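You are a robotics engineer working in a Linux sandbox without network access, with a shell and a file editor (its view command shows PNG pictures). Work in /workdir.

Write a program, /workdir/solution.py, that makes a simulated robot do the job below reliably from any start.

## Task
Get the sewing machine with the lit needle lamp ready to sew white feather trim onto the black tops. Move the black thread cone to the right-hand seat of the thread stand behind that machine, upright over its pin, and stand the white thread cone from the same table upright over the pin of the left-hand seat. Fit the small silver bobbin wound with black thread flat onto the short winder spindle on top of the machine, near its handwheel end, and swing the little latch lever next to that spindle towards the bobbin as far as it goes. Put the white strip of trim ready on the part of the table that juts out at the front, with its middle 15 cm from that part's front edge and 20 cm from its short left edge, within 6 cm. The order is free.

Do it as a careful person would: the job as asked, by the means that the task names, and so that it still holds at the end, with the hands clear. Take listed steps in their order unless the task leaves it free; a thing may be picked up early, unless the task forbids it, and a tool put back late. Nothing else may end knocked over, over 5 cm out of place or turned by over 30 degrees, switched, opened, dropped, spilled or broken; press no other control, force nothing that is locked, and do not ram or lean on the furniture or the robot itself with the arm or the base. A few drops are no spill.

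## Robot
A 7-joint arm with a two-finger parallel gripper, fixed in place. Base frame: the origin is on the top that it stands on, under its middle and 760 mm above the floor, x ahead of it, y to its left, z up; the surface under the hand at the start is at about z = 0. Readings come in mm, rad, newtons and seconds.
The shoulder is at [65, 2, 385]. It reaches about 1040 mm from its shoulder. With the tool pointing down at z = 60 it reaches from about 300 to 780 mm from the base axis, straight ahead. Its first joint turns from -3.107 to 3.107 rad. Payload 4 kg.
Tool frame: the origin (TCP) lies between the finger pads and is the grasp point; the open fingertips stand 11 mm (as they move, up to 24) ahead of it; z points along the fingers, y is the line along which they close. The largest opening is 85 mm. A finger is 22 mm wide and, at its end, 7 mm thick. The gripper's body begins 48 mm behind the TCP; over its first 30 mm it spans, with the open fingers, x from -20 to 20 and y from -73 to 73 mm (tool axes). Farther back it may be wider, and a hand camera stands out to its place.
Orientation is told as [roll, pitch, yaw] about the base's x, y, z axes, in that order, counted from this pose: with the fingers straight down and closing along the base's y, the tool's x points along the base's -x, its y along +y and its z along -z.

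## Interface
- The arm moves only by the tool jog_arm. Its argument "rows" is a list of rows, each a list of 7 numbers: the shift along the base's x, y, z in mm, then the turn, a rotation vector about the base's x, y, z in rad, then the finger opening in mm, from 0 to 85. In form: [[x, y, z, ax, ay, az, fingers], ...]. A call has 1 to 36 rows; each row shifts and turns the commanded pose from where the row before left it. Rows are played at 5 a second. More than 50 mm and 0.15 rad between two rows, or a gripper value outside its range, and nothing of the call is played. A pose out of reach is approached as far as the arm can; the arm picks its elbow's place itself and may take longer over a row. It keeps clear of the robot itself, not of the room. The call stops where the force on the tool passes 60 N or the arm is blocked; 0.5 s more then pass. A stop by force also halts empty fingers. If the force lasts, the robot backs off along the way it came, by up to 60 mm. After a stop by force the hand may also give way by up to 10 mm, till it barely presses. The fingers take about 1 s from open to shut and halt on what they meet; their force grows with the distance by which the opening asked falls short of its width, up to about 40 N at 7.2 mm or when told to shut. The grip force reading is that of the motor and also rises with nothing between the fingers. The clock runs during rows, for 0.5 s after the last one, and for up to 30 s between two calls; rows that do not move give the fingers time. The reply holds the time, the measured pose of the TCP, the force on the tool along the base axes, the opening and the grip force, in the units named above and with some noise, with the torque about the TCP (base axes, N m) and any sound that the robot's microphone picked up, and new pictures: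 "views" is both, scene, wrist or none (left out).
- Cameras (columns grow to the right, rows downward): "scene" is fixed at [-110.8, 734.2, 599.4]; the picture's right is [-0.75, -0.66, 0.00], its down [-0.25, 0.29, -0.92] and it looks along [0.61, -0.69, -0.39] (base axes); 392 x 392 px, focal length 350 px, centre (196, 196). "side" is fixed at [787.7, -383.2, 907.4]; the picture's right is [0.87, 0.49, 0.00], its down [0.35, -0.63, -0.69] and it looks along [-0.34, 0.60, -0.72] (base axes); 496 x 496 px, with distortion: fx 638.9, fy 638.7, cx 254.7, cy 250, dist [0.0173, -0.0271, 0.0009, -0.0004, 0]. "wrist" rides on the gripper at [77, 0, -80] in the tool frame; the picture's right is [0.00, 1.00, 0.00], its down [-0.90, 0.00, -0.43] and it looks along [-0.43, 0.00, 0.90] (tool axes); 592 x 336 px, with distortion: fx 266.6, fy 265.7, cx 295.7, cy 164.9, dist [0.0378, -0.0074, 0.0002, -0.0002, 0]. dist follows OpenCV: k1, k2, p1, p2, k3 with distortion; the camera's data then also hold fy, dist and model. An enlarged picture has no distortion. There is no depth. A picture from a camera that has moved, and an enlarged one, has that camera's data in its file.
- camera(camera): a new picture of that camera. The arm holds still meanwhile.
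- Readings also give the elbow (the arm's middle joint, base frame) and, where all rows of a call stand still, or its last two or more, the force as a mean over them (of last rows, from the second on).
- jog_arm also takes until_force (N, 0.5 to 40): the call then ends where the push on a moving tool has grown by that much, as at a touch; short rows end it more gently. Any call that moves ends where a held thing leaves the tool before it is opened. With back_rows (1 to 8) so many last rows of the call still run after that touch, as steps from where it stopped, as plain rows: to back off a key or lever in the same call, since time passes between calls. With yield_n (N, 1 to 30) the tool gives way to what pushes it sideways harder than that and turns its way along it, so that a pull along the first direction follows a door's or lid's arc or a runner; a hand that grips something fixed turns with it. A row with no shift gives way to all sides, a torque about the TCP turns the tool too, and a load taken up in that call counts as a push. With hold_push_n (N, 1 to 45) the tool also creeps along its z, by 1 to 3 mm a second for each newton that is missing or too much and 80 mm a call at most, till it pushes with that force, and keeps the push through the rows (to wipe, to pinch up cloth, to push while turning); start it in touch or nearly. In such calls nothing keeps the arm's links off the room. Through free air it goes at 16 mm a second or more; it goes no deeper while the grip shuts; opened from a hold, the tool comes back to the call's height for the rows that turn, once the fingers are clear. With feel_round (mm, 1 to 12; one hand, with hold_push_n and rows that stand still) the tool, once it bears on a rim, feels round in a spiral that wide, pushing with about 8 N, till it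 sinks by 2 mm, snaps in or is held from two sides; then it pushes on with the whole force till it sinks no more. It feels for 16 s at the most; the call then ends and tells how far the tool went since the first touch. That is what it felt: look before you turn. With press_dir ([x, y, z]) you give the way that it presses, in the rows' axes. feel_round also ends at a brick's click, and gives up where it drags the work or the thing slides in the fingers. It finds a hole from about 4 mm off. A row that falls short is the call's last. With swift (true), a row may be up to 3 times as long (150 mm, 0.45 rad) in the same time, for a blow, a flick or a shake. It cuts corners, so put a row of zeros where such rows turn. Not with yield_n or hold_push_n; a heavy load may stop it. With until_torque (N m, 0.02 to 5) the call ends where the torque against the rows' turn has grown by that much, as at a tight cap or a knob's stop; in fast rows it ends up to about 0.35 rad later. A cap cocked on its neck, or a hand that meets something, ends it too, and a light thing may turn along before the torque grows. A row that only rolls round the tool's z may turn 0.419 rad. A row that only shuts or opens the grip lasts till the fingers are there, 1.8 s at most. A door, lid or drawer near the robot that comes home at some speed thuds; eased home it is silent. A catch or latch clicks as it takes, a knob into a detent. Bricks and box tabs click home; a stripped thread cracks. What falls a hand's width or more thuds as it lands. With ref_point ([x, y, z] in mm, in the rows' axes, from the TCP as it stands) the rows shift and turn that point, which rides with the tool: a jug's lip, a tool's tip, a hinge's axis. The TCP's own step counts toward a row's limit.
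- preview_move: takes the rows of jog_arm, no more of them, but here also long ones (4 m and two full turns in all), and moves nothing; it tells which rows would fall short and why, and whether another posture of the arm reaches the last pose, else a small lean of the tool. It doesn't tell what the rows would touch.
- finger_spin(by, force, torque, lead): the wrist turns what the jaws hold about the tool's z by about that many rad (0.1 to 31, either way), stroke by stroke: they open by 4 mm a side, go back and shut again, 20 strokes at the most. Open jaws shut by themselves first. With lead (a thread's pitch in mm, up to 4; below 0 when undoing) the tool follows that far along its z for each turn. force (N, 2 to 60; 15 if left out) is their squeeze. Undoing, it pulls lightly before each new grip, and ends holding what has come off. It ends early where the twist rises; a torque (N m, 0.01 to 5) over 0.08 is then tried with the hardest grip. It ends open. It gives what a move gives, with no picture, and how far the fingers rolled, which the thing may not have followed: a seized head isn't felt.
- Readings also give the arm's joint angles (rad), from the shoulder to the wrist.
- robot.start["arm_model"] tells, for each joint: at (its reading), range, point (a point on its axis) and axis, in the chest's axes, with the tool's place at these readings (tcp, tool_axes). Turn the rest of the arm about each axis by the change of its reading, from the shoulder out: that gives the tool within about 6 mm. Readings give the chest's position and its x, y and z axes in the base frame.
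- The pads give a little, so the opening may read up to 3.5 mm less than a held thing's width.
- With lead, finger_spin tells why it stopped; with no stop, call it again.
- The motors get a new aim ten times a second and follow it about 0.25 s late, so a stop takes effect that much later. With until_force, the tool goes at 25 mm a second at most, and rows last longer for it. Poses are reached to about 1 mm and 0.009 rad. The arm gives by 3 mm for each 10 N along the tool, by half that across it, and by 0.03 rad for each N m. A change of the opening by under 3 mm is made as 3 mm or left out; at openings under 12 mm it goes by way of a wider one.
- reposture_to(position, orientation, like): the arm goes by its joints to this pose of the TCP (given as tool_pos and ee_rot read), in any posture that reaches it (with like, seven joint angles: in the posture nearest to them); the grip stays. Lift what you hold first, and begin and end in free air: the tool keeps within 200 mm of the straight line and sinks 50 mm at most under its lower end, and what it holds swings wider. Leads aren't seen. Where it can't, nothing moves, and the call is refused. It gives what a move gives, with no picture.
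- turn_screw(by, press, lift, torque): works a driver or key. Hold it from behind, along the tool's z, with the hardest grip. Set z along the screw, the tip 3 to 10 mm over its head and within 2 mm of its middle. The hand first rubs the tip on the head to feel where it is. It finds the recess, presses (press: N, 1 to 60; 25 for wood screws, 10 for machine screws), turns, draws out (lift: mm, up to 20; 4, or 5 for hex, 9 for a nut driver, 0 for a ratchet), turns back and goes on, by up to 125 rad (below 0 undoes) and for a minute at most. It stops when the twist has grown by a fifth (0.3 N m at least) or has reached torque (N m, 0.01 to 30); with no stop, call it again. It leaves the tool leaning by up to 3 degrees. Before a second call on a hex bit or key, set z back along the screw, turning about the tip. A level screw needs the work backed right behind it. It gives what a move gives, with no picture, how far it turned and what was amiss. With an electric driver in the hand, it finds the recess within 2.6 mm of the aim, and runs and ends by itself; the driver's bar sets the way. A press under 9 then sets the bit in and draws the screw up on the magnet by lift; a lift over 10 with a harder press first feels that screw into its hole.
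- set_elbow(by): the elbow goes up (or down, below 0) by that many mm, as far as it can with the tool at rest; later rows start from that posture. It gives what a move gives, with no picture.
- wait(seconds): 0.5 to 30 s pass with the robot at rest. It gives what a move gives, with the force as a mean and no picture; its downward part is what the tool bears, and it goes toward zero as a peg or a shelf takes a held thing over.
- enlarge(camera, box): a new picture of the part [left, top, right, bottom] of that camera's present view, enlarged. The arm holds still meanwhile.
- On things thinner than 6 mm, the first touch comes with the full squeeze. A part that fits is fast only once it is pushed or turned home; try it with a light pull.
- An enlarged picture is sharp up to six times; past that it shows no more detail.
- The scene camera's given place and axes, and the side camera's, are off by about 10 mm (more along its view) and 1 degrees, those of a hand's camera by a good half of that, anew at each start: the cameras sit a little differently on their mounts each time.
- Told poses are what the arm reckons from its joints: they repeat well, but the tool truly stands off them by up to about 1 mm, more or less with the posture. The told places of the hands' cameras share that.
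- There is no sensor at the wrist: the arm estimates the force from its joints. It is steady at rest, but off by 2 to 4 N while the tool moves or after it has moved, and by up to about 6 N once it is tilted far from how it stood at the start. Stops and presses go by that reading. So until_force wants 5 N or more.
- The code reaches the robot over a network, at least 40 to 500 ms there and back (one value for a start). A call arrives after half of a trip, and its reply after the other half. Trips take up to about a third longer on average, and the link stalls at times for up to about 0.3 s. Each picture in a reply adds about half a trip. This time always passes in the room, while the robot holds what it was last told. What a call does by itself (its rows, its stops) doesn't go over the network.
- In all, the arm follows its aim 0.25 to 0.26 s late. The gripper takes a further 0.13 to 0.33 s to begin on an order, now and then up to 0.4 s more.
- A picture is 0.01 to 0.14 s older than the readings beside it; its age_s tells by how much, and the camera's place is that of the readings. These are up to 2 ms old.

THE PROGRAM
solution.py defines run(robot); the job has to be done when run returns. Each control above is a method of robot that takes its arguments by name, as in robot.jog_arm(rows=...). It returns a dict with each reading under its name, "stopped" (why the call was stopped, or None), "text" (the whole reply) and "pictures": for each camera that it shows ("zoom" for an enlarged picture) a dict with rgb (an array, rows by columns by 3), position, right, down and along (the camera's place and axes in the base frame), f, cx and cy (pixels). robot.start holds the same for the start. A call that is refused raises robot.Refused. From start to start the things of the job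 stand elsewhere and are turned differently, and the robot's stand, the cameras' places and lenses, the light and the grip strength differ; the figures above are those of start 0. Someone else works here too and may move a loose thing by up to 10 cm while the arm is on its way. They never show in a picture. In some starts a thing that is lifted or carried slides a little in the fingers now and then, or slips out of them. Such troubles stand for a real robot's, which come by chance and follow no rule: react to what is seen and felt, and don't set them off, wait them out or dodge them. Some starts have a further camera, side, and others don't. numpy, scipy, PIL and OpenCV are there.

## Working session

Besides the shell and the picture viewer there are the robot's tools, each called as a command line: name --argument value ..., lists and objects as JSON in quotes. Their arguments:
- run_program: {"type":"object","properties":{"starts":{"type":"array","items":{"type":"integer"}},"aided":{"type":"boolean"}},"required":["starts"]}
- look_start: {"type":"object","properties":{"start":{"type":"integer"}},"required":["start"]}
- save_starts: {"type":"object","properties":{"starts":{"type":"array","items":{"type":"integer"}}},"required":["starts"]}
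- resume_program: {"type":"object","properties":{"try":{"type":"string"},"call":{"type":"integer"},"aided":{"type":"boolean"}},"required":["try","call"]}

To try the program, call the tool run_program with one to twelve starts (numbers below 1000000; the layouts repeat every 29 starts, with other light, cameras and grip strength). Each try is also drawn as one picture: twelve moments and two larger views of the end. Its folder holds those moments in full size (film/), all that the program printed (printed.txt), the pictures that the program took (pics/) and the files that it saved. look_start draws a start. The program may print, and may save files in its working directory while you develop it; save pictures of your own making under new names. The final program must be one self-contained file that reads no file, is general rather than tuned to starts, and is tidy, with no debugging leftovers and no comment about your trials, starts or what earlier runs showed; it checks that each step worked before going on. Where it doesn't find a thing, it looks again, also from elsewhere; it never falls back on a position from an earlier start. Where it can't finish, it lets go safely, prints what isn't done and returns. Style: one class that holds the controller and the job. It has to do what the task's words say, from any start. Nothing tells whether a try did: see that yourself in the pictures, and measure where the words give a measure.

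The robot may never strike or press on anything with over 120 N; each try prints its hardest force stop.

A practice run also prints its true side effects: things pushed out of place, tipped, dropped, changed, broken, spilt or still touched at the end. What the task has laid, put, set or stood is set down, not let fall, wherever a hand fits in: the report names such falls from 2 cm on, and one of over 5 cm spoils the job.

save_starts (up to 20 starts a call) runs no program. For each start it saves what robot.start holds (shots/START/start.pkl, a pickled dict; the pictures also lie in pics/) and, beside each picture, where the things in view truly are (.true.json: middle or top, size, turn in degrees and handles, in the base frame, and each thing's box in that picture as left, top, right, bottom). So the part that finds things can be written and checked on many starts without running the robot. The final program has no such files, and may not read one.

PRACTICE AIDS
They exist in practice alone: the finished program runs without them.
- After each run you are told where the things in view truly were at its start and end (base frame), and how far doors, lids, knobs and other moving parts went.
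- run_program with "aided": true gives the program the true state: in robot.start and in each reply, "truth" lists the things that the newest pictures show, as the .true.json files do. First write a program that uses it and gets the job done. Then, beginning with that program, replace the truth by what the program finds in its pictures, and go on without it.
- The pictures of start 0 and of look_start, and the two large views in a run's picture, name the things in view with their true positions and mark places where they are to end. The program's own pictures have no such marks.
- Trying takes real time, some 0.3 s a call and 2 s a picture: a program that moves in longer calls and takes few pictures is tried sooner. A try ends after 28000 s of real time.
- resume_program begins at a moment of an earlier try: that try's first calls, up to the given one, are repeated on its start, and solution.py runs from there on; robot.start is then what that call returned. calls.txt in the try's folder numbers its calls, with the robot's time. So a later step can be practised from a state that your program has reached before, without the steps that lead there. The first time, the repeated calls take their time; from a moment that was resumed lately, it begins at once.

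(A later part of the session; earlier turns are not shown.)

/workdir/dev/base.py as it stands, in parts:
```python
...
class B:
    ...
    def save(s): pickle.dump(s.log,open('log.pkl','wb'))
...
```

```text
truly, at the end (base frame, mm): thread cone middle [584.0, -70.0, 318.0], turned -135.0 degrees; thread stand second seat top [583.0, -67.0, 260.0], turned -135.0 degrees; thread cone middle [726.0, 29.0, 318.0], turned 156.0 degrees; thread stand first seat top [725.0, 32.0, 260.0], turned -135.0 degrees; bobbin middle [647.0, 272.0, 231.0], turned -166.0 degrees; winder spindle top [647.0, 272.0, 226.0], turned -135.0 degrees; bobbin winder latch middle [635.0, 251.0, 233.0], turned to 26.0 degrees (shut 0.0, open 26.0); feather trim middle [457.0, 413.0, 1.0], its own corners [[371.0, 320.0, 1.0], [557.0, 490.0, 1.0], [535.0, 510.0, 1.0], [353.0, 345.0, 1.0]], 100% lying open; sewing table front strip top [134.0, 120.0, 0.0], turned -135.0 degrees; sew button middle [606.0, 321.0, 176.0], slid to -0.0 (shut 0.0, open 3.0); needle lamp button middle [585.0, 300.0, 176.0], slid to -0.0 (shut 0.0, open 3.0); power switch middle [561.0, 277.0, 176.0], turned to 14.0 degrees (shut -14.0, open 14.0); winder spindle middle [647.0, 272.0, 225.0], turned to -12.0 degrees (shut 0.0, open 360.0); stitch length dial middle [582.0, 295.0, 98.0], turned to 0.0 degrees (shut -90.0, open 90.0); pre-tension knob middle [760.0, 462.0, 188.0], turned to 90.0 degrees (shut 0.0, open 180.0); handwheel middle [547.0, 172.0, 150.0], turned to 0.0 degrees (shut 0.0, open 360.0)
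truly, parts that move: bobbin winder latch turns from 0 (shut) to 26 (open) degrees: 0 at the start, 0 to 26 on the way, 26 at the end; handwheel turns from 0 (shut) to 360 (open) degrees: 0 at the start, 0 to 0 on the way, 0 at the end; power switch turns from -14 (shut) to 14 (open) degrees: 14 at the start, 14 to 14 on the way, 14 at the end; winder spindle turns from 0 (shut) to 360 (open) degrees: 0 at the start, -12 to 0 on the way, -12 at the end; needle lamp button slides from 0 (shut) to 3 (open) mm: -0 at the start, -0 to -0 on the way, -0 at the end; sew button slides from 0 (shut) to 3 (open) mm: -0 at the start, -0 to -0 on the way, -0 at the end; stitch length dial turns from -90 (shut) to 90 (open) degrees: 0 at the start, 0 to 0 on the way, 0 at the end; pre-tension knob turns from 0 (shut) to 180 (open) degrees: 90 at the start, 90 to 90 on the way, 90 at the end
The machine is ready.

start 165: the program ran to its end; ended at 240 s after 153 calls; force stops 0; side effects: none; picture: runs/057_start165/film.png
truly, at the start (base frame, mm): thread cone middle [725.0, 32.0, 318.0], turned -135.0 degrees; thread stand second seat top [583.0, -67.0, 260.0], turned -135.0 degrees; thread cone middle [421.0, 296.0, 58.0], turned 1.0 degrees; thread stand first seat top [725.0, 32.0, 260.0], turned -135.0 degrees; bobbin middle [380.0, 430.0, 5.0], turned -91.0 degrees; winder spindle top [647.0, 272.0, 226.0], turned -135.0 degrees; bobbin winder latch middle [629.0, 248.0, 233.0], turned to 0.0 degrees (shut 0.0, open 26.0); feather trim middle [212.0, 141.0, 1.0], its own corners [[114.0, 222.0, 1.0], [296.0, 46.0, 2.0], [315.0, 70.0, 1.0], [137.0, 241.0, 1.0]], 100% lying open; sewing table front strip top [134.0, 120.0, 0.0], turned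 -135.0 degrees
truly, at the end (base frame, mm): thread cone middle [583.0, -67.0, 318.0], turned -135.0 degrees; thread stand second seat top [583.0, -67.0, 260.0], turned -135.0 degrees; thread cone middle [727.0, 31.0, 318.0], turned 1.0 degrees; thread stand first seat top [725.0, 32.0, 260.0], turned -135.0 degrees; bobbin middle [647.0, 272.0, 231.0], turned -91.0 degrees; winder spindle top [647.0, 272.0, 226.0], turned -135.0 degrees; bobbin winder latch middle [635.0, 251.0, 233.0], turned to 26.0 degrees (shut 0.0, open 26.0); feather trim middle [455.0, 414.0, 1.0], its own corners [[370.0, 320.0, 1.0], [555.0, 492.0, 1.0], [533.0, 512.0, 1.0], [352.0, 344.0, 1.0]], 100% lying open; sewing table front strip top [134.0, 120.0, 0.0], turned -135.0 degrees; sew button middle [606.0, 321.0, 176.0], slid to -0.0 (shut 0.0, open 3.0); needle lamp button middle [585.0, 300.0, 176.0], slid to -0.0 (shut 0.0, open 3.0); power switch middle [561.0, 277.0, 176.0], turned to 14.0 degrees (shut -14.0, open 14.0); winder spindle middle [647.0, 272.0, 225.0], turned to 6.6 degrees (shut 0.0, open 360.0); stitch length dial middle [582.0, 295.0, 98.0], turned to 0.0 degrees (shut -90.0, open 90.0); pre-tension knob middle [760.0, 462.0, 188.0], turned to 90.0 degrees (shut 0.0, open 180.0); handwheel middle [547.0, 172.0, 150.0], turned to 0.0 degrees (shut 0.0, open 360.0)
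truly, parts that move: bobbin winder latch turns from 0 (shut) to 26 (open) degrees: 0 at the start, 0 to 26 on the way, 26 at the end; power switch turns from -14 (shut) to 14 (open) degrees: 14 at the start, 14 to 14 on the way, 14 at the end; winder spindle turns from 0 (shut) to 360 (open) degrees: 0 at the start, 0 to 6.6 on the way, 6.6 at the end; needle lamp button slides from 0 (shut) to 3 (open) mm: -0 at the start, -0 to -0 on the way, -0 at the end; handwheel turns from 0 (shut) to 360 (open) degrees: 0 at the start, 0 to 0 on the way, 0 at the end; sew button slides from 0 (shut) to 3 (open) mm: -0 at the start, -0 to -0 on the way, -0 at the end; stitch length dial turns from -90 (shut) to 90 (open) degrees: 0 at the start, 0 to 0 on the way, 0 at the end; reverse lever turns from 0 (shut) to 24 (open) degrees: -0 at the start, -0 to -0 on the way, -0 at the end
The machine is ready.

start 166: the program ran to its end; ended at 230 s after 158 calls; force stops 0; side effects: none; picture: runs/057_start166/film.png
truly, at the start (base frame, mm): thread cone middle [725.0, 32.0, 318.0], turned -135.0 degrees; thread stand second seat top [583.0, -67.0, 260.0], turned -135.0 degrees; thread cone middle [377.0, 285.0, 58.0], turned 149.0 degrees; thread stand first seat top [725.0, 32.0, 260.0], turned -135.0 degrees; bobbin middle [467.0, 347.0, 5.0], turned -36.0 degrees; winder spindle top [647.0, 272.0, 226.0], turned -135.0 degrees; bobbin winder latch middle [629.0, 248.0, 233.0], turned to 0.0 degrees (shut 0.0, open 26.0); feather trim middle [212.0, 141.0, 1.0], its own corners [[114.0, 222.0, 1.0], [296.0, 46.0, 2.0], [315.0, 70.0, 1.0], [137.0, 241.0, 1.0]], 100% lying open; sewing table front strip top [134.0, 120.0, 0.0], turned -135.0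 degrees; handwheel middle [547.0, 172.0, 150.0], turned to 0.0 degrees (shut 0.0, open 360.0)
truly, at the end (base frame, mm): thread cone middle [584.0, -67.0, 318.0], turned -135.0 degrees; thread stand second seat top [583.0, -67.0, 260.0], turned -135.0 degrees; thread cone middle [727.0, 31.0, 318.0], turned 150.0 degrees; bobbin middle [647.0, 272.0, 231.0], turned -35.0 degrees; winder spindle top [647.0, 272.0, 226.0], turned -135.0 degrees; bobbin winder latch middle [635.0, 251.0, 233.0], turned to 26.0 degrees (shut 0.0, open 26.0); feather trim middle [456.0, 416.0, 1.0], its own corners [[371.0, 322.0, 1.0], [556.0, 494.0, 1.0], [534.0, 514.0, 1.0], [353.0, 346.0, 1.0]], 100% lying open; sewing table front strip top [134.0, 120.0, 0.0], turned -135.0 degrees; sew button middle [606.0, 321.0, 176.0], slid to -0.0 (shut 0.0, open 3.0); needle lamp button middle [585.0, 300.0, 176.0], slid to -0.0 (shut 0.0, open 3.0); power switch middle [561.0, 277.0, 176.0], turned to 14.0 degrees (shut -14.0, open 14.0); winder spindle middle [647.0, 272.0, 225.0], turned to 4.4 degrees (shut 0.0, open 360.0); stitch length dial middle [582.0, 295.0, 98.0], turned to 0.0 degrees (shut -90.0, open 90.0); pre-tension knob middle [760.0, 462.0, 188.0], turned to 90.0 degrees (shut 0.0, open 180.0); handwheel middle [547.0, 172.0, 150.0], turned to 0.0 degrees (shut 0.0, open 360.0); reverse lever middle [552.0, 297.0, 56.0], turned to -0.0 degrees (shut 0.0, open 24.0)
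truly, parts that move: bobbin winder latch turns from 0 (shut) to 26 (open) degrees: 0 at the start, 0 to 26 on the way, 26 at the end; handwheel turns from 0 (shut) to 360 (open) degrees: 0 at the start, 0 to 0 on the way, 0 at the end; power switch turns from -14 (shut) to 14 (open) degrees: 14 at the start, 14 to 14 on the way, 14 at the end; winder spindle turns from 0 (shut) to 360 (open) degrees: 0 at the start, 0 to 4.4 on the way, 4.4 at the end; needle lamp button slides from 0 (shut) to 3 (open) mm: -0 at the start, -0 to -0 on the way, -0 at the end; sew button slides from 0 (shut) to 3 (open) mm: -0 at the start, -0 to -0 on the way, -0 at the end; stitch length dial turns from -90 (shut) to 90 (open) degrees: 0 at the start, 0 to 0 on the way, 0 at the end; pre-tension knob turns from 0 (shut) to 180 (open) degrees: 90 at the start, 90 to 90 on the way, 90 at the end
The machine is ready.

start 167: the program ran to its end; ended at 222 s after 150 calls; force stops 0; side effects: none; picture: runs/057_start167/film.png
truly, at the start (base frame, mm): thread cone middle [760.0, 67.0, 318.0], turned -135.0 degrees; thread stand second seat top [619.0, -32.0, 260.0], turned -135.0 degrees; thread cone middle [380.0, 307.0, 58.0], turned -171.0 degrees; thread stand first seat top [760.0, 67.0, 260.0], turned -135.0 degrees; bobbin middle [456.0, 400.0, 5.0], turned -168.0 degrees; winder spindle top [682.0, 308.0, 226.0], turned -135.0 degrees; bobbin winder latch middle [664.0, 283.0, 233.0], turned to 0.0 degrees (shut 0.0, open 26.0); feather trim middle [247.0, 177.0, 1.0], its own corners [[149.0, 257.0, 1.0], [332.0, 82.0, 2.0], [350.0, 106.0, 1.0], [172.0, 276.0, 1.0]], 100% lying open; sewing table front strip top [170.0, 156.0, 0.0], turned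 -135.0 degrees
truly, at the end (base frame, mm): thread cone middle [620.0, -34.0, 318.0], turned -137.0 degrees; thread stand second seat top [619.0, -32.0, 260.0], turned -135.0 degrees; thread cone middle [762.0, 67.0, 318.0], turned -171.0 degrees; thread stand first seat top [760.0, 67.0, 260.0], turned -135.0 degrees; bobbin middle [683.0, 308.0, 231.0], turned -167.0 degrees; winder spindle top [682.0, 308.0, 226.0], turned -135.0 degrees; bobbin winder latch middle [670.0, 286.0, 233.0], turned to 26.0 degrees (shut 0.0, open 26.0); feather trim middle [491.0, 451.0, 1.0], its own corners [[408.0, 355.0, 1.0], [588.0, 532.0, 1.0], [565.0, 551.0, 1.0], [390.0, 378.0, 1.0]], 100% lying open; sewing table front strip top [170.0, 156.0, 0.0], turned -135.0 degrees; power switch middle [596.0, 312.0, 176.0], turned to 14.0 degrees (shut -14.0, open 14.0); needle lamp button middle [621.0, 335.0, 176.0], slid to -0.0 (shut 0.0, open 3.0); sew button middle [641.0, 356.0, 176.0], slid to -0.0 (shut 0.0, open 3.0); winder spindle middle [682.0, 308.0, 225.0], turned to -2.1 degrees (shut 0.0, open 360.0); handwheel middle [582.0, 207.0, 150.0], turned to 0.0 degrees (shut 0.0, open 360.0); stitch length dial middle [617.0, 331.0, 98.0], turned to 0.0 degrees (shut -90.0, open 90.0); reverse lever middle [588.0, 332.0, 56.0], turned to -0.0 degrees (shut 0.0, open 24.0)
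truly, parts that move: bobbin winder latch turns from 0 (shut) to 26 (open) degrees: 0 at the start, 0 to 26 on the way, 26 at the end; power switch turns from -14 (shut) to 14 (open) degrees: 14 at the start, 14 to 14 on the way, 14 at the end; handwheel turns from 0 (shut) to 360 (open) degrees: 0 at the start, 0 to 0 on the way, 0 at the end; winder spindle turns from 0 (shut) to 360 (open) degrees: 0 at the start, -2.1 to 0 on the way, -2.1 at the end; needle lamp button slides from 0 (shut) to 3 (open) mm: -0 at the start, -0 to -0 on the way, -0 at the end; sew button slides from 0 (shut) to 3 (open) mm: -0 at the start, -0 to -0 on the way, -0 at the end; stitch length dial turns from -90 (shut) to 90 (open) degrees: 0 at the start, 0 to 0 on the way, 0 at the end; pre-tension knob turns from 0 (shut) to 180 (open) degrees: 90 at the start, 90 to 90 on the way, 90 at the end
The machine is ready.

start 168: the program ran to its end; ended at 283 s after 178 calls; force stops 0; side effects: none; picture: runs/057_start168/film.png
truly, at the start (base frame, mm): thread cone middle [725.0, 32.0, 318.0], turned -135.0 degrees; thread stand second seat top [583.0, -67.0, 260.0], turned -135.0 degrees; thread cone middle [363.0, 332.0, 58.0], turned -156.0 degrees; thread stand first seat top [725.0, 32.0, 260.0], turned -135.0 degrees; bobbin middle [478.0, 371.0, 5.0], turned 19.0 degrees; winder spindle top [647.0, 272.0, 226.0], turned -135.0 degrees; bobbin winder latch middle [629.0, 248.0, 233.0], turned to 0.0 degrees (shut 0.0, open 26.0); feather trim middle [212.0, 141.0, 1.0], its own corners [[114.0, 222.0, 1.0], [296.0, 46.0, 2.0], [315.0, 70.0, 1.0], [137.0, 241.0, 1.0]], 100% lying open; sewing table front strip top [134.0, 120.0, 0.0], turned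 -135.0 degrees
truly, at the end (base frame, mm): thread cone middle [585.0, -68.0, 318.0], turned -135.0 degrees; thread stand second seat top [583.0, -67.0, 260.0], turned -135.0 degrees; thread cone middle [729.0, 30.0, 318.0], turned -154.0 degrees; thread stand first seat top [725.0, 32.0, 260.0], turned -135.0 degrees; bobbin middle [647.0, 273.0, 231.0], turned -168.0 degrees; winder spindle top [647.0, 272.0, 226.0], turned -135.0 degrees; bobbin winder latch middle [635.0, 251.0, 233.0], turned to 26.0 degrees (shut 0.0, open 26.0); feather trim middle [457.0, 413.0, 1.0], its own corners [[369.0, 322.0, 1.0], [559.0, 486.0, 1.0], [538.0, 507.0, 1.0], [352.0, 347.0, 1.0]], 100% lying open; sewing table front strip top [134.0, 120.0, 0.0], turned -135.0 degrees; sew button middle [606.0, 321.0, 176.0], slid to -0.0 (shut 0.0, open 3.0); needle lamp button middle [585.0, 300.0, 176.0], slid to -0.0 (shut 0.0, open 3.0); power switch middle [561.0, 277.0, 176.0], turned to 14.0 degrees (shut -14.0, open 14.0); winder spindle middle [647.0, 272.0, 225.0], turned to 12.2 degrees (shut 0.0, open 360.0); stitch length dial middle [582.0, 295.0, 98.0], turned to 0.0 degrees (shut -90.0, open 90.0); pre-tension knob middle [760.0, 462.0, 188.0], turned to 90.0 degrees (shut 0.0, open 180.0); handwheel middle [547.0, 172.0, 150.0], turned to 0.0 degrees (shut 0.0, open 360.0)
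truly, parts that move: bobbin winder latch turns from 0 (shut) to 26 (open) degrees: 0 at the start, 0 to 26 on the way, 26 at the end; power switch turns from -14 (shut) to 14 (open) degrees: 14 at the start, 14 to 14 on the way, 14 at the end; winder spindle turns from 0 (shut) to 360 (open) degrees: 0 at the start, 0 to 12.4 on the way, 12.2 at the end; needle lamp button slides from 0 (shut) to 3 (open) mm: -0 at the start, -0 to -0 on the way, -0 at the end; handwheel turns from 0 (shut) to 360 (open) degrees: 0 at the start, 0 to 0 on the way, 0 at the end; sew button slides from 0 (shut) to 3 (open) mm: -0 at the start, -0 to -0 on the way, -0 at the end; stitch length dial turns from -90 (shut) to 90 (open) degrees: 0 at the start, 0 to 0 on the way, 0 at the end; pre-tension knob turns from 0 (shut) to 180 (open) degrees: 90 at the start, 90 to 90 on the way, 90 at the end
the bobbin: it is no longer where it was
The machine is ready.

start 169: the program ran to its end; ended at 245 s after 151 calls; force stops 0; side effects: none; picture: runs/057_start169/film.png
truly, at the start (base frame, mm): thread cone middle [725.0, 32.0, 318.0], turned -135.0 degrees; thread stand second seat top [583.0, -67.0, 260.0], turned -135.0 degrees; thread cone middle [445.0, 289.0, 58.0], turned 58.0 degrees; thread stand first seat top [725.0, 32.0, 260.0], turned -135.0 degrees; bobbin middle [387.0, 422.0, 5.0], turned -106.0 degrees; winder spindle top [647.0, 272.0, 226.0], turned -135.0 degrees; bobbin winder latch middle [629.0, 248.0, 233.0], turned to 0.0 degrees (shut 0.0, open 26.0); feather trim middle [212.0, 141.0, 1.0], its own corners [[114.0, 222.0, 1.0], [296.0, 46.0, 2.0], [315.0, 70.0, 1.0], [137.0, 241.0, 1.0]], 100% lying open; sewing table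 front strip top [134.0, 120.0, 0.0], turned -135.0 degrees
truly, at the end (base frame, mm): thread cone middle [584.0, -68.0, 318.0], turned -135.0 degrees; thread stand second seat top [583.0, -67.0, 260.0], turned -135.0 degrees; thread cone middle [726.0, 31.0, 318.0], turned 58.0 degrees; thread stand first seat top [725.0, 32.0, 260.0], turned -135.0 degrees; bobbin middle [647.0, 272.0, 231.0], turned -114.0 degrees; winder spindle top [647.0, 272.0, 226.0], turned -135.0 degrees; bobbin winder latch middle [635.0, 251.0, 233.0], turned to 26.0 degrees (shut 0.0, open 26.0); feather trim middle [459.0, 413.0, 1.0], its own corners [[371.0, 324.0, 1.0], [565.0, 479.0, 1.0], [545.0, 502.0, 1.0], [353.0, 348.0, 1.0]], 100% lying open; sewing table front strip top [134.0, 120.0, 0.0], turned -135.0 degrees; sew button middle [606.0, 321.0, 176.0], slid to -0.0 (shut 0.0, open 3.0); needle lamp button middle [585.0, 300.0, 176.0], slid to -0.0 (shut 0.0, open 3.0); power switch middle [561.0, 277.0, 176.0], turned to 14.0 degrees (shut -14.0, open 14.0); winder spindle middle [647.0, 272.0, 225.0], turned to 0.1 degrees (shut 0.0, open 360.0); stitch length dial middle [582.0, 295.0, 98.0], turned to 0.0 degrees (shut -90.0, open 90.0); pre-tension knob middle [760.0, 462.0, 188.0], turned to 90.0 degrees (shut 0.0, open 180.0); handwheel middle [547.0, 172.0, 150.0], turned to 0.0 degrees (shut 0.0, open 360.0)
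truly, parts that move: bobbin winder latch turns from 0 (shut) to 26 (open) degrees: 0 at the start, 0 to 26 on the way, 26 at the end; power switch turns from -14 (shut) to 14 (open) degrees: 14 at the start, 14 to 14 on the way, 14 at the end; winder spindle turns from 0 (shut) to 360 (open) degrees: 0 at the start, 0 to 0.1 on the way, 0.1 at the end; needle lamp button slides from 0 (shut) to 3 (open) mm: -0 at the start, -0 to -0 on the way, -0 at the end; handwheel turns from 0 (shut) to 360 (open) degrees: 0 at the start, 0 to 0 on the way, 0 at the end; sew button slides from 0 (shut) to 3 (open) mm: -0 at the start, -0 to -0 on the way, -0 at the end; stitch length dial turns from -90 (shut) to 90 (open) degrees: 0 at the start, 0 to 0 on the way, 0 at the end; reverse lever turns from 0 (shut) to 24 (open) degrees: -0 at the start, -0 to -0 on the way, -0 at the end
The machine is ready.

start 170: the program ran to its end; ended at 291 s after 157 calls; force stops 0; side effects: none; picture: runs/057_start170/film.png
truly, at the start (base frame, mm): thread cone middle [760.0, 67.0, 318.0], turned -135.0 degrees; thread stand second seat top [619.0, -32.0, 260.0], turned -135.0 degrees; thread cone middle [431.0, 345.0, 58.0], turned -128.0 degrees; thread stand first seat top [760.0, 67.0, 260.0], turned -135.0 degrees; bobbin middle [535.0, 352.0, 5.0], turned 158.0 degrees; winder spindle top [682.0, 308.0, 226.0], turned -135.0 degrees; bobbin winder latch middle [664.0, 283.0, 233.0], turned to 0.0 degrees (shut 0.0, open 26.0); feather trim middle [247.0, 177.0, 1.0], its own corners [[149.0, 257.0, 1.0], [332.0, 82.0, 2.0], [350.0, 106.0, 1.0], [172.0, 276.0, 1.0]], 100% lying open; sewing table front strip top [170.0, 156.0, 0.0], turned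 -135.0 degrees; power switch middle [596.0, 312.0, 176.0], turned to 14.0 degrees (shut -14.0, open 14.0); needle lamp button middle [621.0, 335.0, 176.0], slid to -0.0 (shut 0.0, open 3.0); winder spindle middle [682.0, 308.0, 225.0], turned to 0.0 degrees (shut 0.0, open 360.0); handwheel middle [582.0, 207.0, 150.0], turned to 0.0 degrees (shut 0.0, open 360.0); sew button middle [641.0, 356.0, 176.0], slid to -0.0 (shut 0.0, open 3.0)
truly, at the end (base frame, mm): thread cone middle [620.0, -33.0, 318.0], turned -135.0 degrees; thread stand second seat top [619.0, -32.0, 260.0], turned -135.0 degrees; thread cone middle [761.0, 65.0, 318.0], turned -126.0 degrees; thread stand first seat top [760.0, 67.0, 260.0], turned -135.0 degrees; bobbin middle [682.0, 308.0, 231.0], turned 158.0 degrees; winder spindle top [682.0, 308.0, 226.0], turned -135.0 degrees; bobbin winder latch middle [670.0, 286.0, 233.0], turned to 26.0 degrees (shut 0.0, open 26.0); feather trim middle [492.0, 449.0, 1.0], its own corners [[406.0, 356.0, 1.0], [593.0, 525.0, 1.0], [571.0, 546.0, 1.0], [389.0, 380.0, 1.0]], 100% lying open; sewing table front strip top [170.0, 156.0, 0.0], turned -135.0 degrees; power switch middle [596.0, 312.0, 176.0], turned to 14.0 degrees (shut -14.0, open 14.0); needle lamp button middle [621.0, 335.0, 176.0], slid to -0.0 (shut 0.0, open 3.0); sew button middle [641.0, 356.0, 176.0], slid to -0.0 (shut 0.0, open 3.0); winder spindle middle [682.0, 308.0, 225.0], turned to 6.4 degrees (shut 0.0, open 360.0); handwheel middle [582.0, 207.0, 150.0], turned to 0.0 degrees (shut 0.0, open 360.0); stitch length dial middle [617.0, 331.0, 98.0], turned to 0.0 degrees (shut -90.0, open 90.0); reverse lever middle [588.0, 332.0, 56.0], turned to -0.0 degrees (shut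 0.0, open 24.0)
truly, parts that move: bobbin winder latch turns from 0 (shut) to 26 (open) degrees: 0 at the start, 0 to 26 on the way, 26 at the end; power switch turns from -14 (shut) to 14 (open) degrees: 14 at the start, 14 to 14 on the way, 14 at the end; needle lamp button slides from 0 (shut) to 3 (open) mm: -0 at the start, -0 to -0 on the way, -0 at the end; winder spindle turns from 0 (shut) to 360 (open) degrees: 0 at the start, 0 to 6.4 on the way, 6.4 at the end; handwheel turns from 0 (shut) to 360 (open) degrees: 0 at the start, 0 to 0 on the way, 0 at the end; sew button slides from 0 (shut) to 3 (open) mm: -0 at the start, -0 to -0 on the way, -0 at the end; stitch length dial turns from -90 (shut) to 90 (open) degrees: 0 at the start, 0 to 0 on the way, 0 at the end; pre-tension knob turns from 0 (shut) to 180 (open) degrees: 90 at the start, 90 to 90 on the way, 90 at the end
The machine is ready.

start 171: the program ran to its end; ended at 256 s after 166 calls; force stops 0; side effects: none; picture: runs/057_start171/film.png
truly, at the start (base frame, mm): thread cone middle [725.0, 32.0, 318.0], turned -135.0 degrees; thread stand second seat top [583.0, -67.0, 260.0], turned -135.0 degrees; thread cone middle [389.0, 245.0, 58.0], turned 58.0 degrees; thread stand first seat top [725.0, 32.0, 260.0], turned -135.0 degrees; bobbin middle [436.0, 336.0, 5.0], turned 30.0 degrees; winder spindle top [647.0, 272.0, 226.0], turned -135.0 degrees; bobbin winder latch middle [629.0, 248.0, 233.0], turned to 0.0 degrees (shut 0.0, open 26.0); feather trim middle [212.0, 141.0, 1.0], its own corners [[114.0, 222.0, 1.0], [296.0, 46.0, 2.0], [315.0, 70.0, 1.0], [137.0, 241.0, 1.0]], 100% lying open; sewing table front strip top [134.0, 120.0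, 0.0], turned -135.0 degrees; handwheel middle [547.0, 172.0, 150.0], turned to 0.0 degrees (shut 0.0, open 360.0); winder spindle middle [647.0, 272.0, 225.0], turned to 0.0 degrees (shut 0.0, open 360.0); power switch middle [561.0, 277.0, 176.0], turned to 14.0 degrees (shut -14.0, open 14.0); needle lamp button middle [585.0, 300.0, 176.0], slid to -0.0 (shut 0.0, open 3.0); sew button middle [606.0, 321.0, 176.0], slid to -0.0 (shut 0.0, open 3.0); stitch length dial middle [582.0, 295.0, 98.0], turned to 0.0 degrees (shut -90.0, open 90.0)
truly, at the end (base frame, mm): thread cone middle [581.0, -69.0, 318.0], turned -135.0 degrees; thread stand second seat top [583.0, -67.0, 260.0], turned -135.0 degrees; thread cone middle [725.0, 32.0, 318.0], turned 57.0 degrees; thread stand first seat top [725.0, 32.0, 260.0], turned -135.0 degrees; bobbin middle [647.0, 273.0, 231.0], turned 23.0 degrees; winder spindle top [647.0, 272.0, 226.0], turned -135.0 degrees; bobbin winder latch middle [635.0, 251.0, 233.0], turned to 26.0 degrees (shut 0.0, open 26.0); feather trim middle [454.0, 415.0, 1.0], its own corners [[369.0, 321.0, 1.0], [554.0, 493.0, 1.0], [531.0, 513.0, 1.0], [351.0, 345.0, 1.0]], 100% lying open; sewing table front strip top [134.0, 120.0, 0.0], turned -135.0 degrees; sew button middle [606.0, 321.0, 176.0], slid to -0.0 (shut 0.0, open 3.0); needle lamp button middle [585.0, 300.0, 176.0], slid to -0.0 (shut 0.0, open 3.0); power switch middle [561.0, 277.0, 176.0], turned to 14.0 degrees (shut -14.0, open 14.0); winder spindle middle [647.0, 272.0, 225.0], turned to 2.8 degrees (shut 0.0, open 360.0); stitch length dial middle [582.0, 295.0, 98.0], turned to 0.0 degrees (shut -90.0, open 90.0); pre-tension knob middle [760.0, 462.0, 188.0], turned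 to 90.0 degrees (shut 0.0, open 180.0); handwheel middle [547.0, 172.0, 150.0], turned to 0.0 degrees (shut 0.0, open 360.0)
truly, parts that move: bobbin winder latch turns from 0 (shut) to 26 (open) degrees: 0 at the start, 0 to 26 on the way, 26 at the end; handwheel turns from 0 (shut) to 360 (open) degrees: 0 at the start, 0 to 0 on the way, 0 at the end; winder spindle turns from 0 (shut) to 360 (open) degrees: 0 at the start, 0 to 2.9 on the way, 2.8 at the end; power switch turns from -14 (shut) to 14 (open) degrees: 14 at the start, 14 to 14 on the way, 14 at the end; needle lamp button slides from 0 (shut) to 3 (open) mm: -0 at the start, -0 to -0 on the way, -0 at the end; sew button slides from 0 (shut) to 3 (open) mm: -0 at the start, -0 to -0 on the way, -0 at the end; stitch length dial turns from -90 (shut) to 90 (open) degrees: 0 at the start, 0 to 0 on the way, 0 at the end; pre-tension knob turns from 0 (shut) to 180 (open) degrees: 90 at the start, 90 to 90 on the way, 90 at the end
The machine is ready.

start 172: the program ran to its end; ended at 238 s after 164 calls; force stops 0; side effects: none; picture: runs/057_start172/film.png
truly, at the start (base frame, mm): thread cone middle [725.0, 32.0, 318.0], turned -135.0 degrees; thread stand second seat top [583.0, -67.0, 260.0], turned -135.0 degrees; thread cone middle [278.0, 376.0, 58.0], turned 102.0 degrees; thread stand first seat top [725.0, 32.0, 260.0], turned -135.0 degrees; bobbin middle [457.0, 296.0, 5.0], turned 93.0 degrees; winder spindle top [647.0, 272.0, 226.0], turned -135.0 degrees; bobbin winder latch middle [629.0, 248.0, 233.0], turned to 0.0 degrees (shut 0.0, open 26.0); feather trim middle [212.0, 141.0, 1.0], its own corners [[114.0, 222.0, 1.0], [296.0,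 46.0, 2.0], [315.0, 70.0, 1.0], [137.0, 241.0, 1.0]], 100% lying open; sewing table front strip top [134.0, 120.0, 0.0], turned -135.0 degrees; power switch middle [561.0, 277.0, 176.0], turned to 14.0 degrees (shut -14.0, open 14.0); winder spindle middle [647.0, 272.0, 225.0], turned to 0.0 degrees (shut 0.0, open 360.0); handwheel middle [547.0, 172.0, 150.0], turned to 0.0 degrees (shut 0.0, open 360.0); needle lamp button middle [585.0, 300.0, 176.0], slid to -0.0 (shut 0.0, open 3.0); sew button middle [606.0, 321.0, 176.0], slid to -0.0 (shut 0.0, open 3.0); stitch length dial middle [582.0, 295.0, 98.0], turned to 0.0 degrees (shut -90.0, open 90.0)
truly, at the end (base frame, mm): thread cone middle [585.0, -69.0, 318.0], turned -134.0 degrees; thread stand second seat top [583.0, -67.0, 260.0], turned -135.0 degrees; thread cone middle [728.0, 30.0, 318.0], turned 104.0 degrees; thread stand first seat top [725.0, 32.0, 260.0], turned -135.0 degrees; bobbin middle [647.0, 273.0, 231.0], turned 93.0 degrees; winder spindle top [647.0, 272.0, 226.0], turned -135.0 degrees; bobbin winder latch middle [635.0, 251.0, 233.0], turned to 26.0 degrees (shut 0.0, open 26.0); feather trim middle [457.0, 416.0, 1.0], its own corners [[366.0, 330.0, 1.0], [563.0, 482.0, 1.0], [544.0, 505.0, 1.0], [349.0, 355.0, 1.0]], 100% lying open; sewing table front strip top [134.0, 120.0, 0.0], turned -135.0 degrees; sew button middle [606.0, 321.0, 176.0], slid to -0.0 (shut 0.0, open 3.0); needle lamp button middle [585.0, 300.0, 176.0], slid to -0.0 (shut 0.0, open 3.0); power switch middle [561.0, 277.0, 176.0], turned to 14.0 degrees (shut -14.0, open 14.0); winder spindle middle [647.0, 272.0, 225.0], turned to -1.4 degrees (shut 0.0, open 360.0); stitch length dial middle [582.0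, 295.0, 98.0], turned to 0.0 degrees (shut -90.0, open 90.0); pre-tension knob middle [760.0, 462.0, 188.0], turned to 90.0 degrees (shut 0.0, open 180.0); handwheel middle [547.0, 172.0, 150.0], turned to 0.0 degrees (shut 0.0, open 360.0)
truly, parts that move: bobbin winder latch turns from 0 (shut) to 26 (open) degrees: 0 at the start, 0 to 26 on the way, 26 at the end; power switch turns from -14 (shut) to 14 (open) degrees: 14 at the start, 14 to 14 on the way, 14 at the end; winder spindle turns from 0 (shut) to 360 (open) degrees: 0 at the start, -1.4 to 0 on the way, -1.4 at the end; handwheel turns from 0 (shut) to 360 (open) degrees: 0 at the start, 0 to 0 on the way, 0 at the end; needle lamp button slides from 0 (shut) to 3 (open) mm: -0 at the start, -0 to -0 on the way, -0 at the end; sew button slides from 0 (shut) to 3 (open) mm: -0 at the start, -0 to -0 on the way, -0 at the end; stitch length dial turns from -90 (shut) to 90 (open) degrees: 0 at the start, 0 to 0 on the way, 0 at the end; pre-tension knob turns from 0 (shut) to 180 (open) degrees: 90 at the start, 90 to 90 on the way, 90 at the end
the white cone: the cone is no longer where it was
The machine is ready.
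```

```bash
cd /workdir; ls runs/057_start168 runs/057_start168/film; python - <<'E'
from PIL import Image, ImageDraw
import glob
im=Image.open('runs/057_start168/film.png'); print(im.size)
E
grep -il "left the tool\|slip\|thud" runs/057_start1*/calls.txt runs/057_start1*/printed.txt; cat runs/057_start1*/printed.txt | sort | uniq -c; grep -i "front strip\|goal\|place" start0/pics/000_scene*.json | head -5
```

```text
runs/057_start168:
calls.txt
film
film.png
pics
printed.txt
solution.py

runs/057_start168/film:
00_0s.png
01_17s.png
02_38s.png
03_63s.png
04_82s.png
05_98s.png
06_120s.png
07_143s.png
08_170s.png
09_212s.png
10_250s.png
11_283s.png
(1280, 1000)
     12 The machine is ready.
      2 the bobbin: it is no longer where it was
      3 the white cone: the cone is no longer where it was
```

View /workdir/runs/057_start168/film.png

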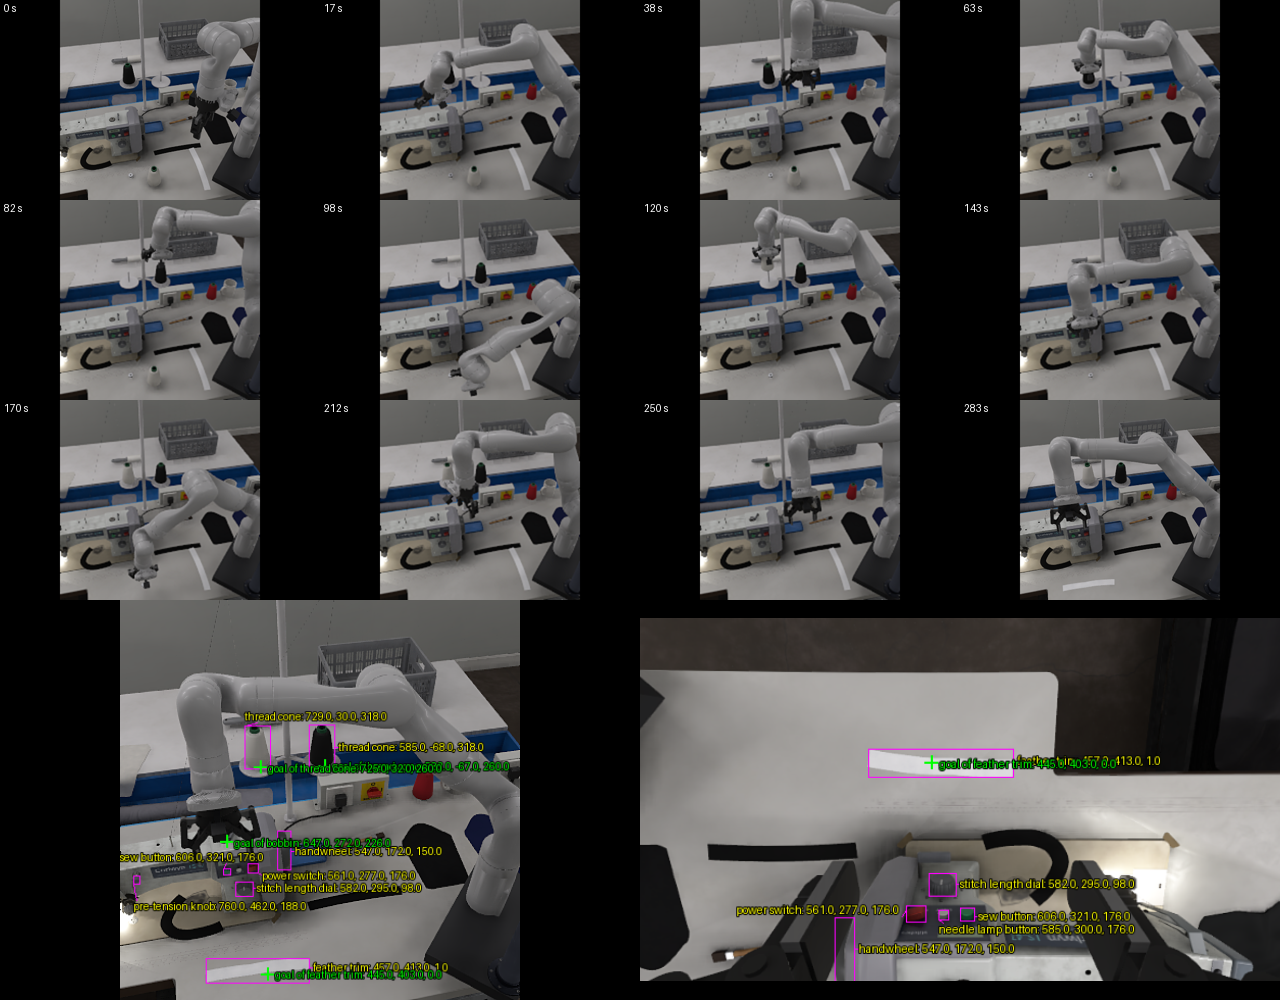

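```bash
cd /workdir; python - <<'E'
from PIL import Image, ImageDraw
import glob
W,H=320,420
m=Image.new('RGB',(W*6,H*2))
for k,s in enumerate(range(161,173)):
    d=f'runs/057_start{s}'
    a=Image.open(sorted(glob.glob(d+'/film/*.png'))[-1]).convert('RGB'); a=a.resize((260,260))
    z=Image.open(sorted(glob.glob(d+'/pics/*zoom*.png'))[-1]).convert('RGB'); z=z.resize((282,160))
    x,y=(k%6)*W,(k//6)*H
    m.paste(a,(x,y)); m.paste(z,(x,y+260)); ImageDraw.Draw(m).text((x+4,y+4),str(s),fill='yellow')
m.save('dev/a.png')
E
md5sum solution.py runs/057_start172/solution.py; python -m pyflakes solution.py 2>&1 | head; grep -n "open(\|import os\|truth\|pickle" solution.py | grep -v is_open
```

```text
74db2ff41f58c74c323260b78739eacc  solution.py
74db2ff41f58c74c323260b78739eacc  runs/057_start172/solution.py
python3.13: No module named pyflakes
```

View /workdir/dev/a.png

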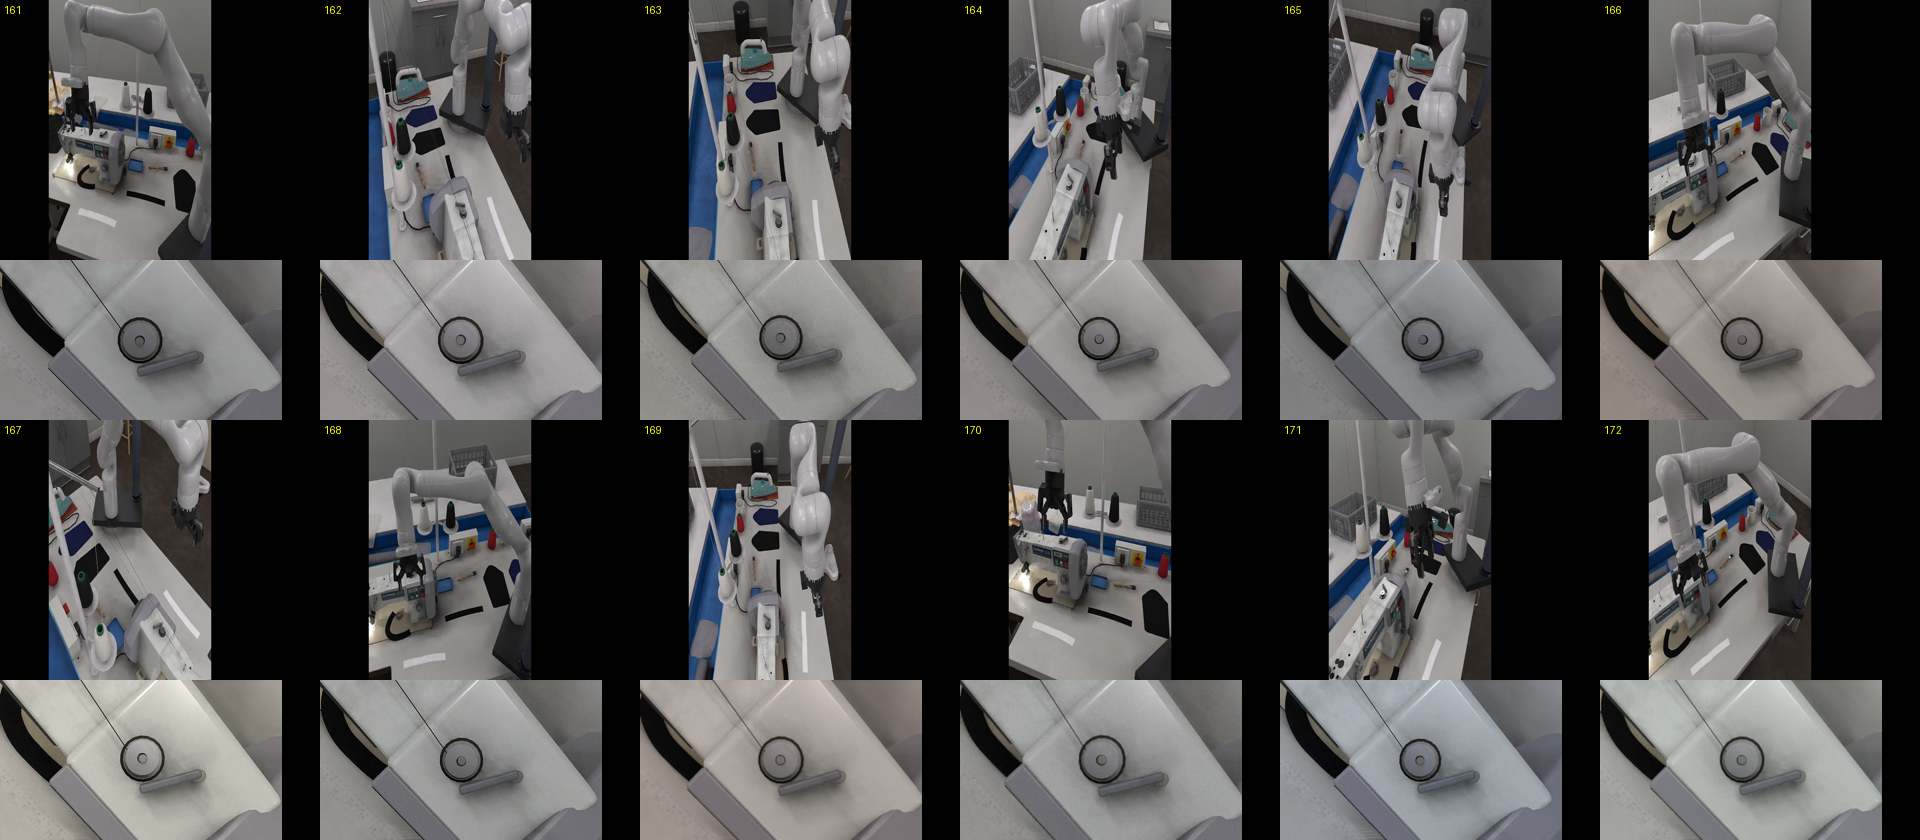

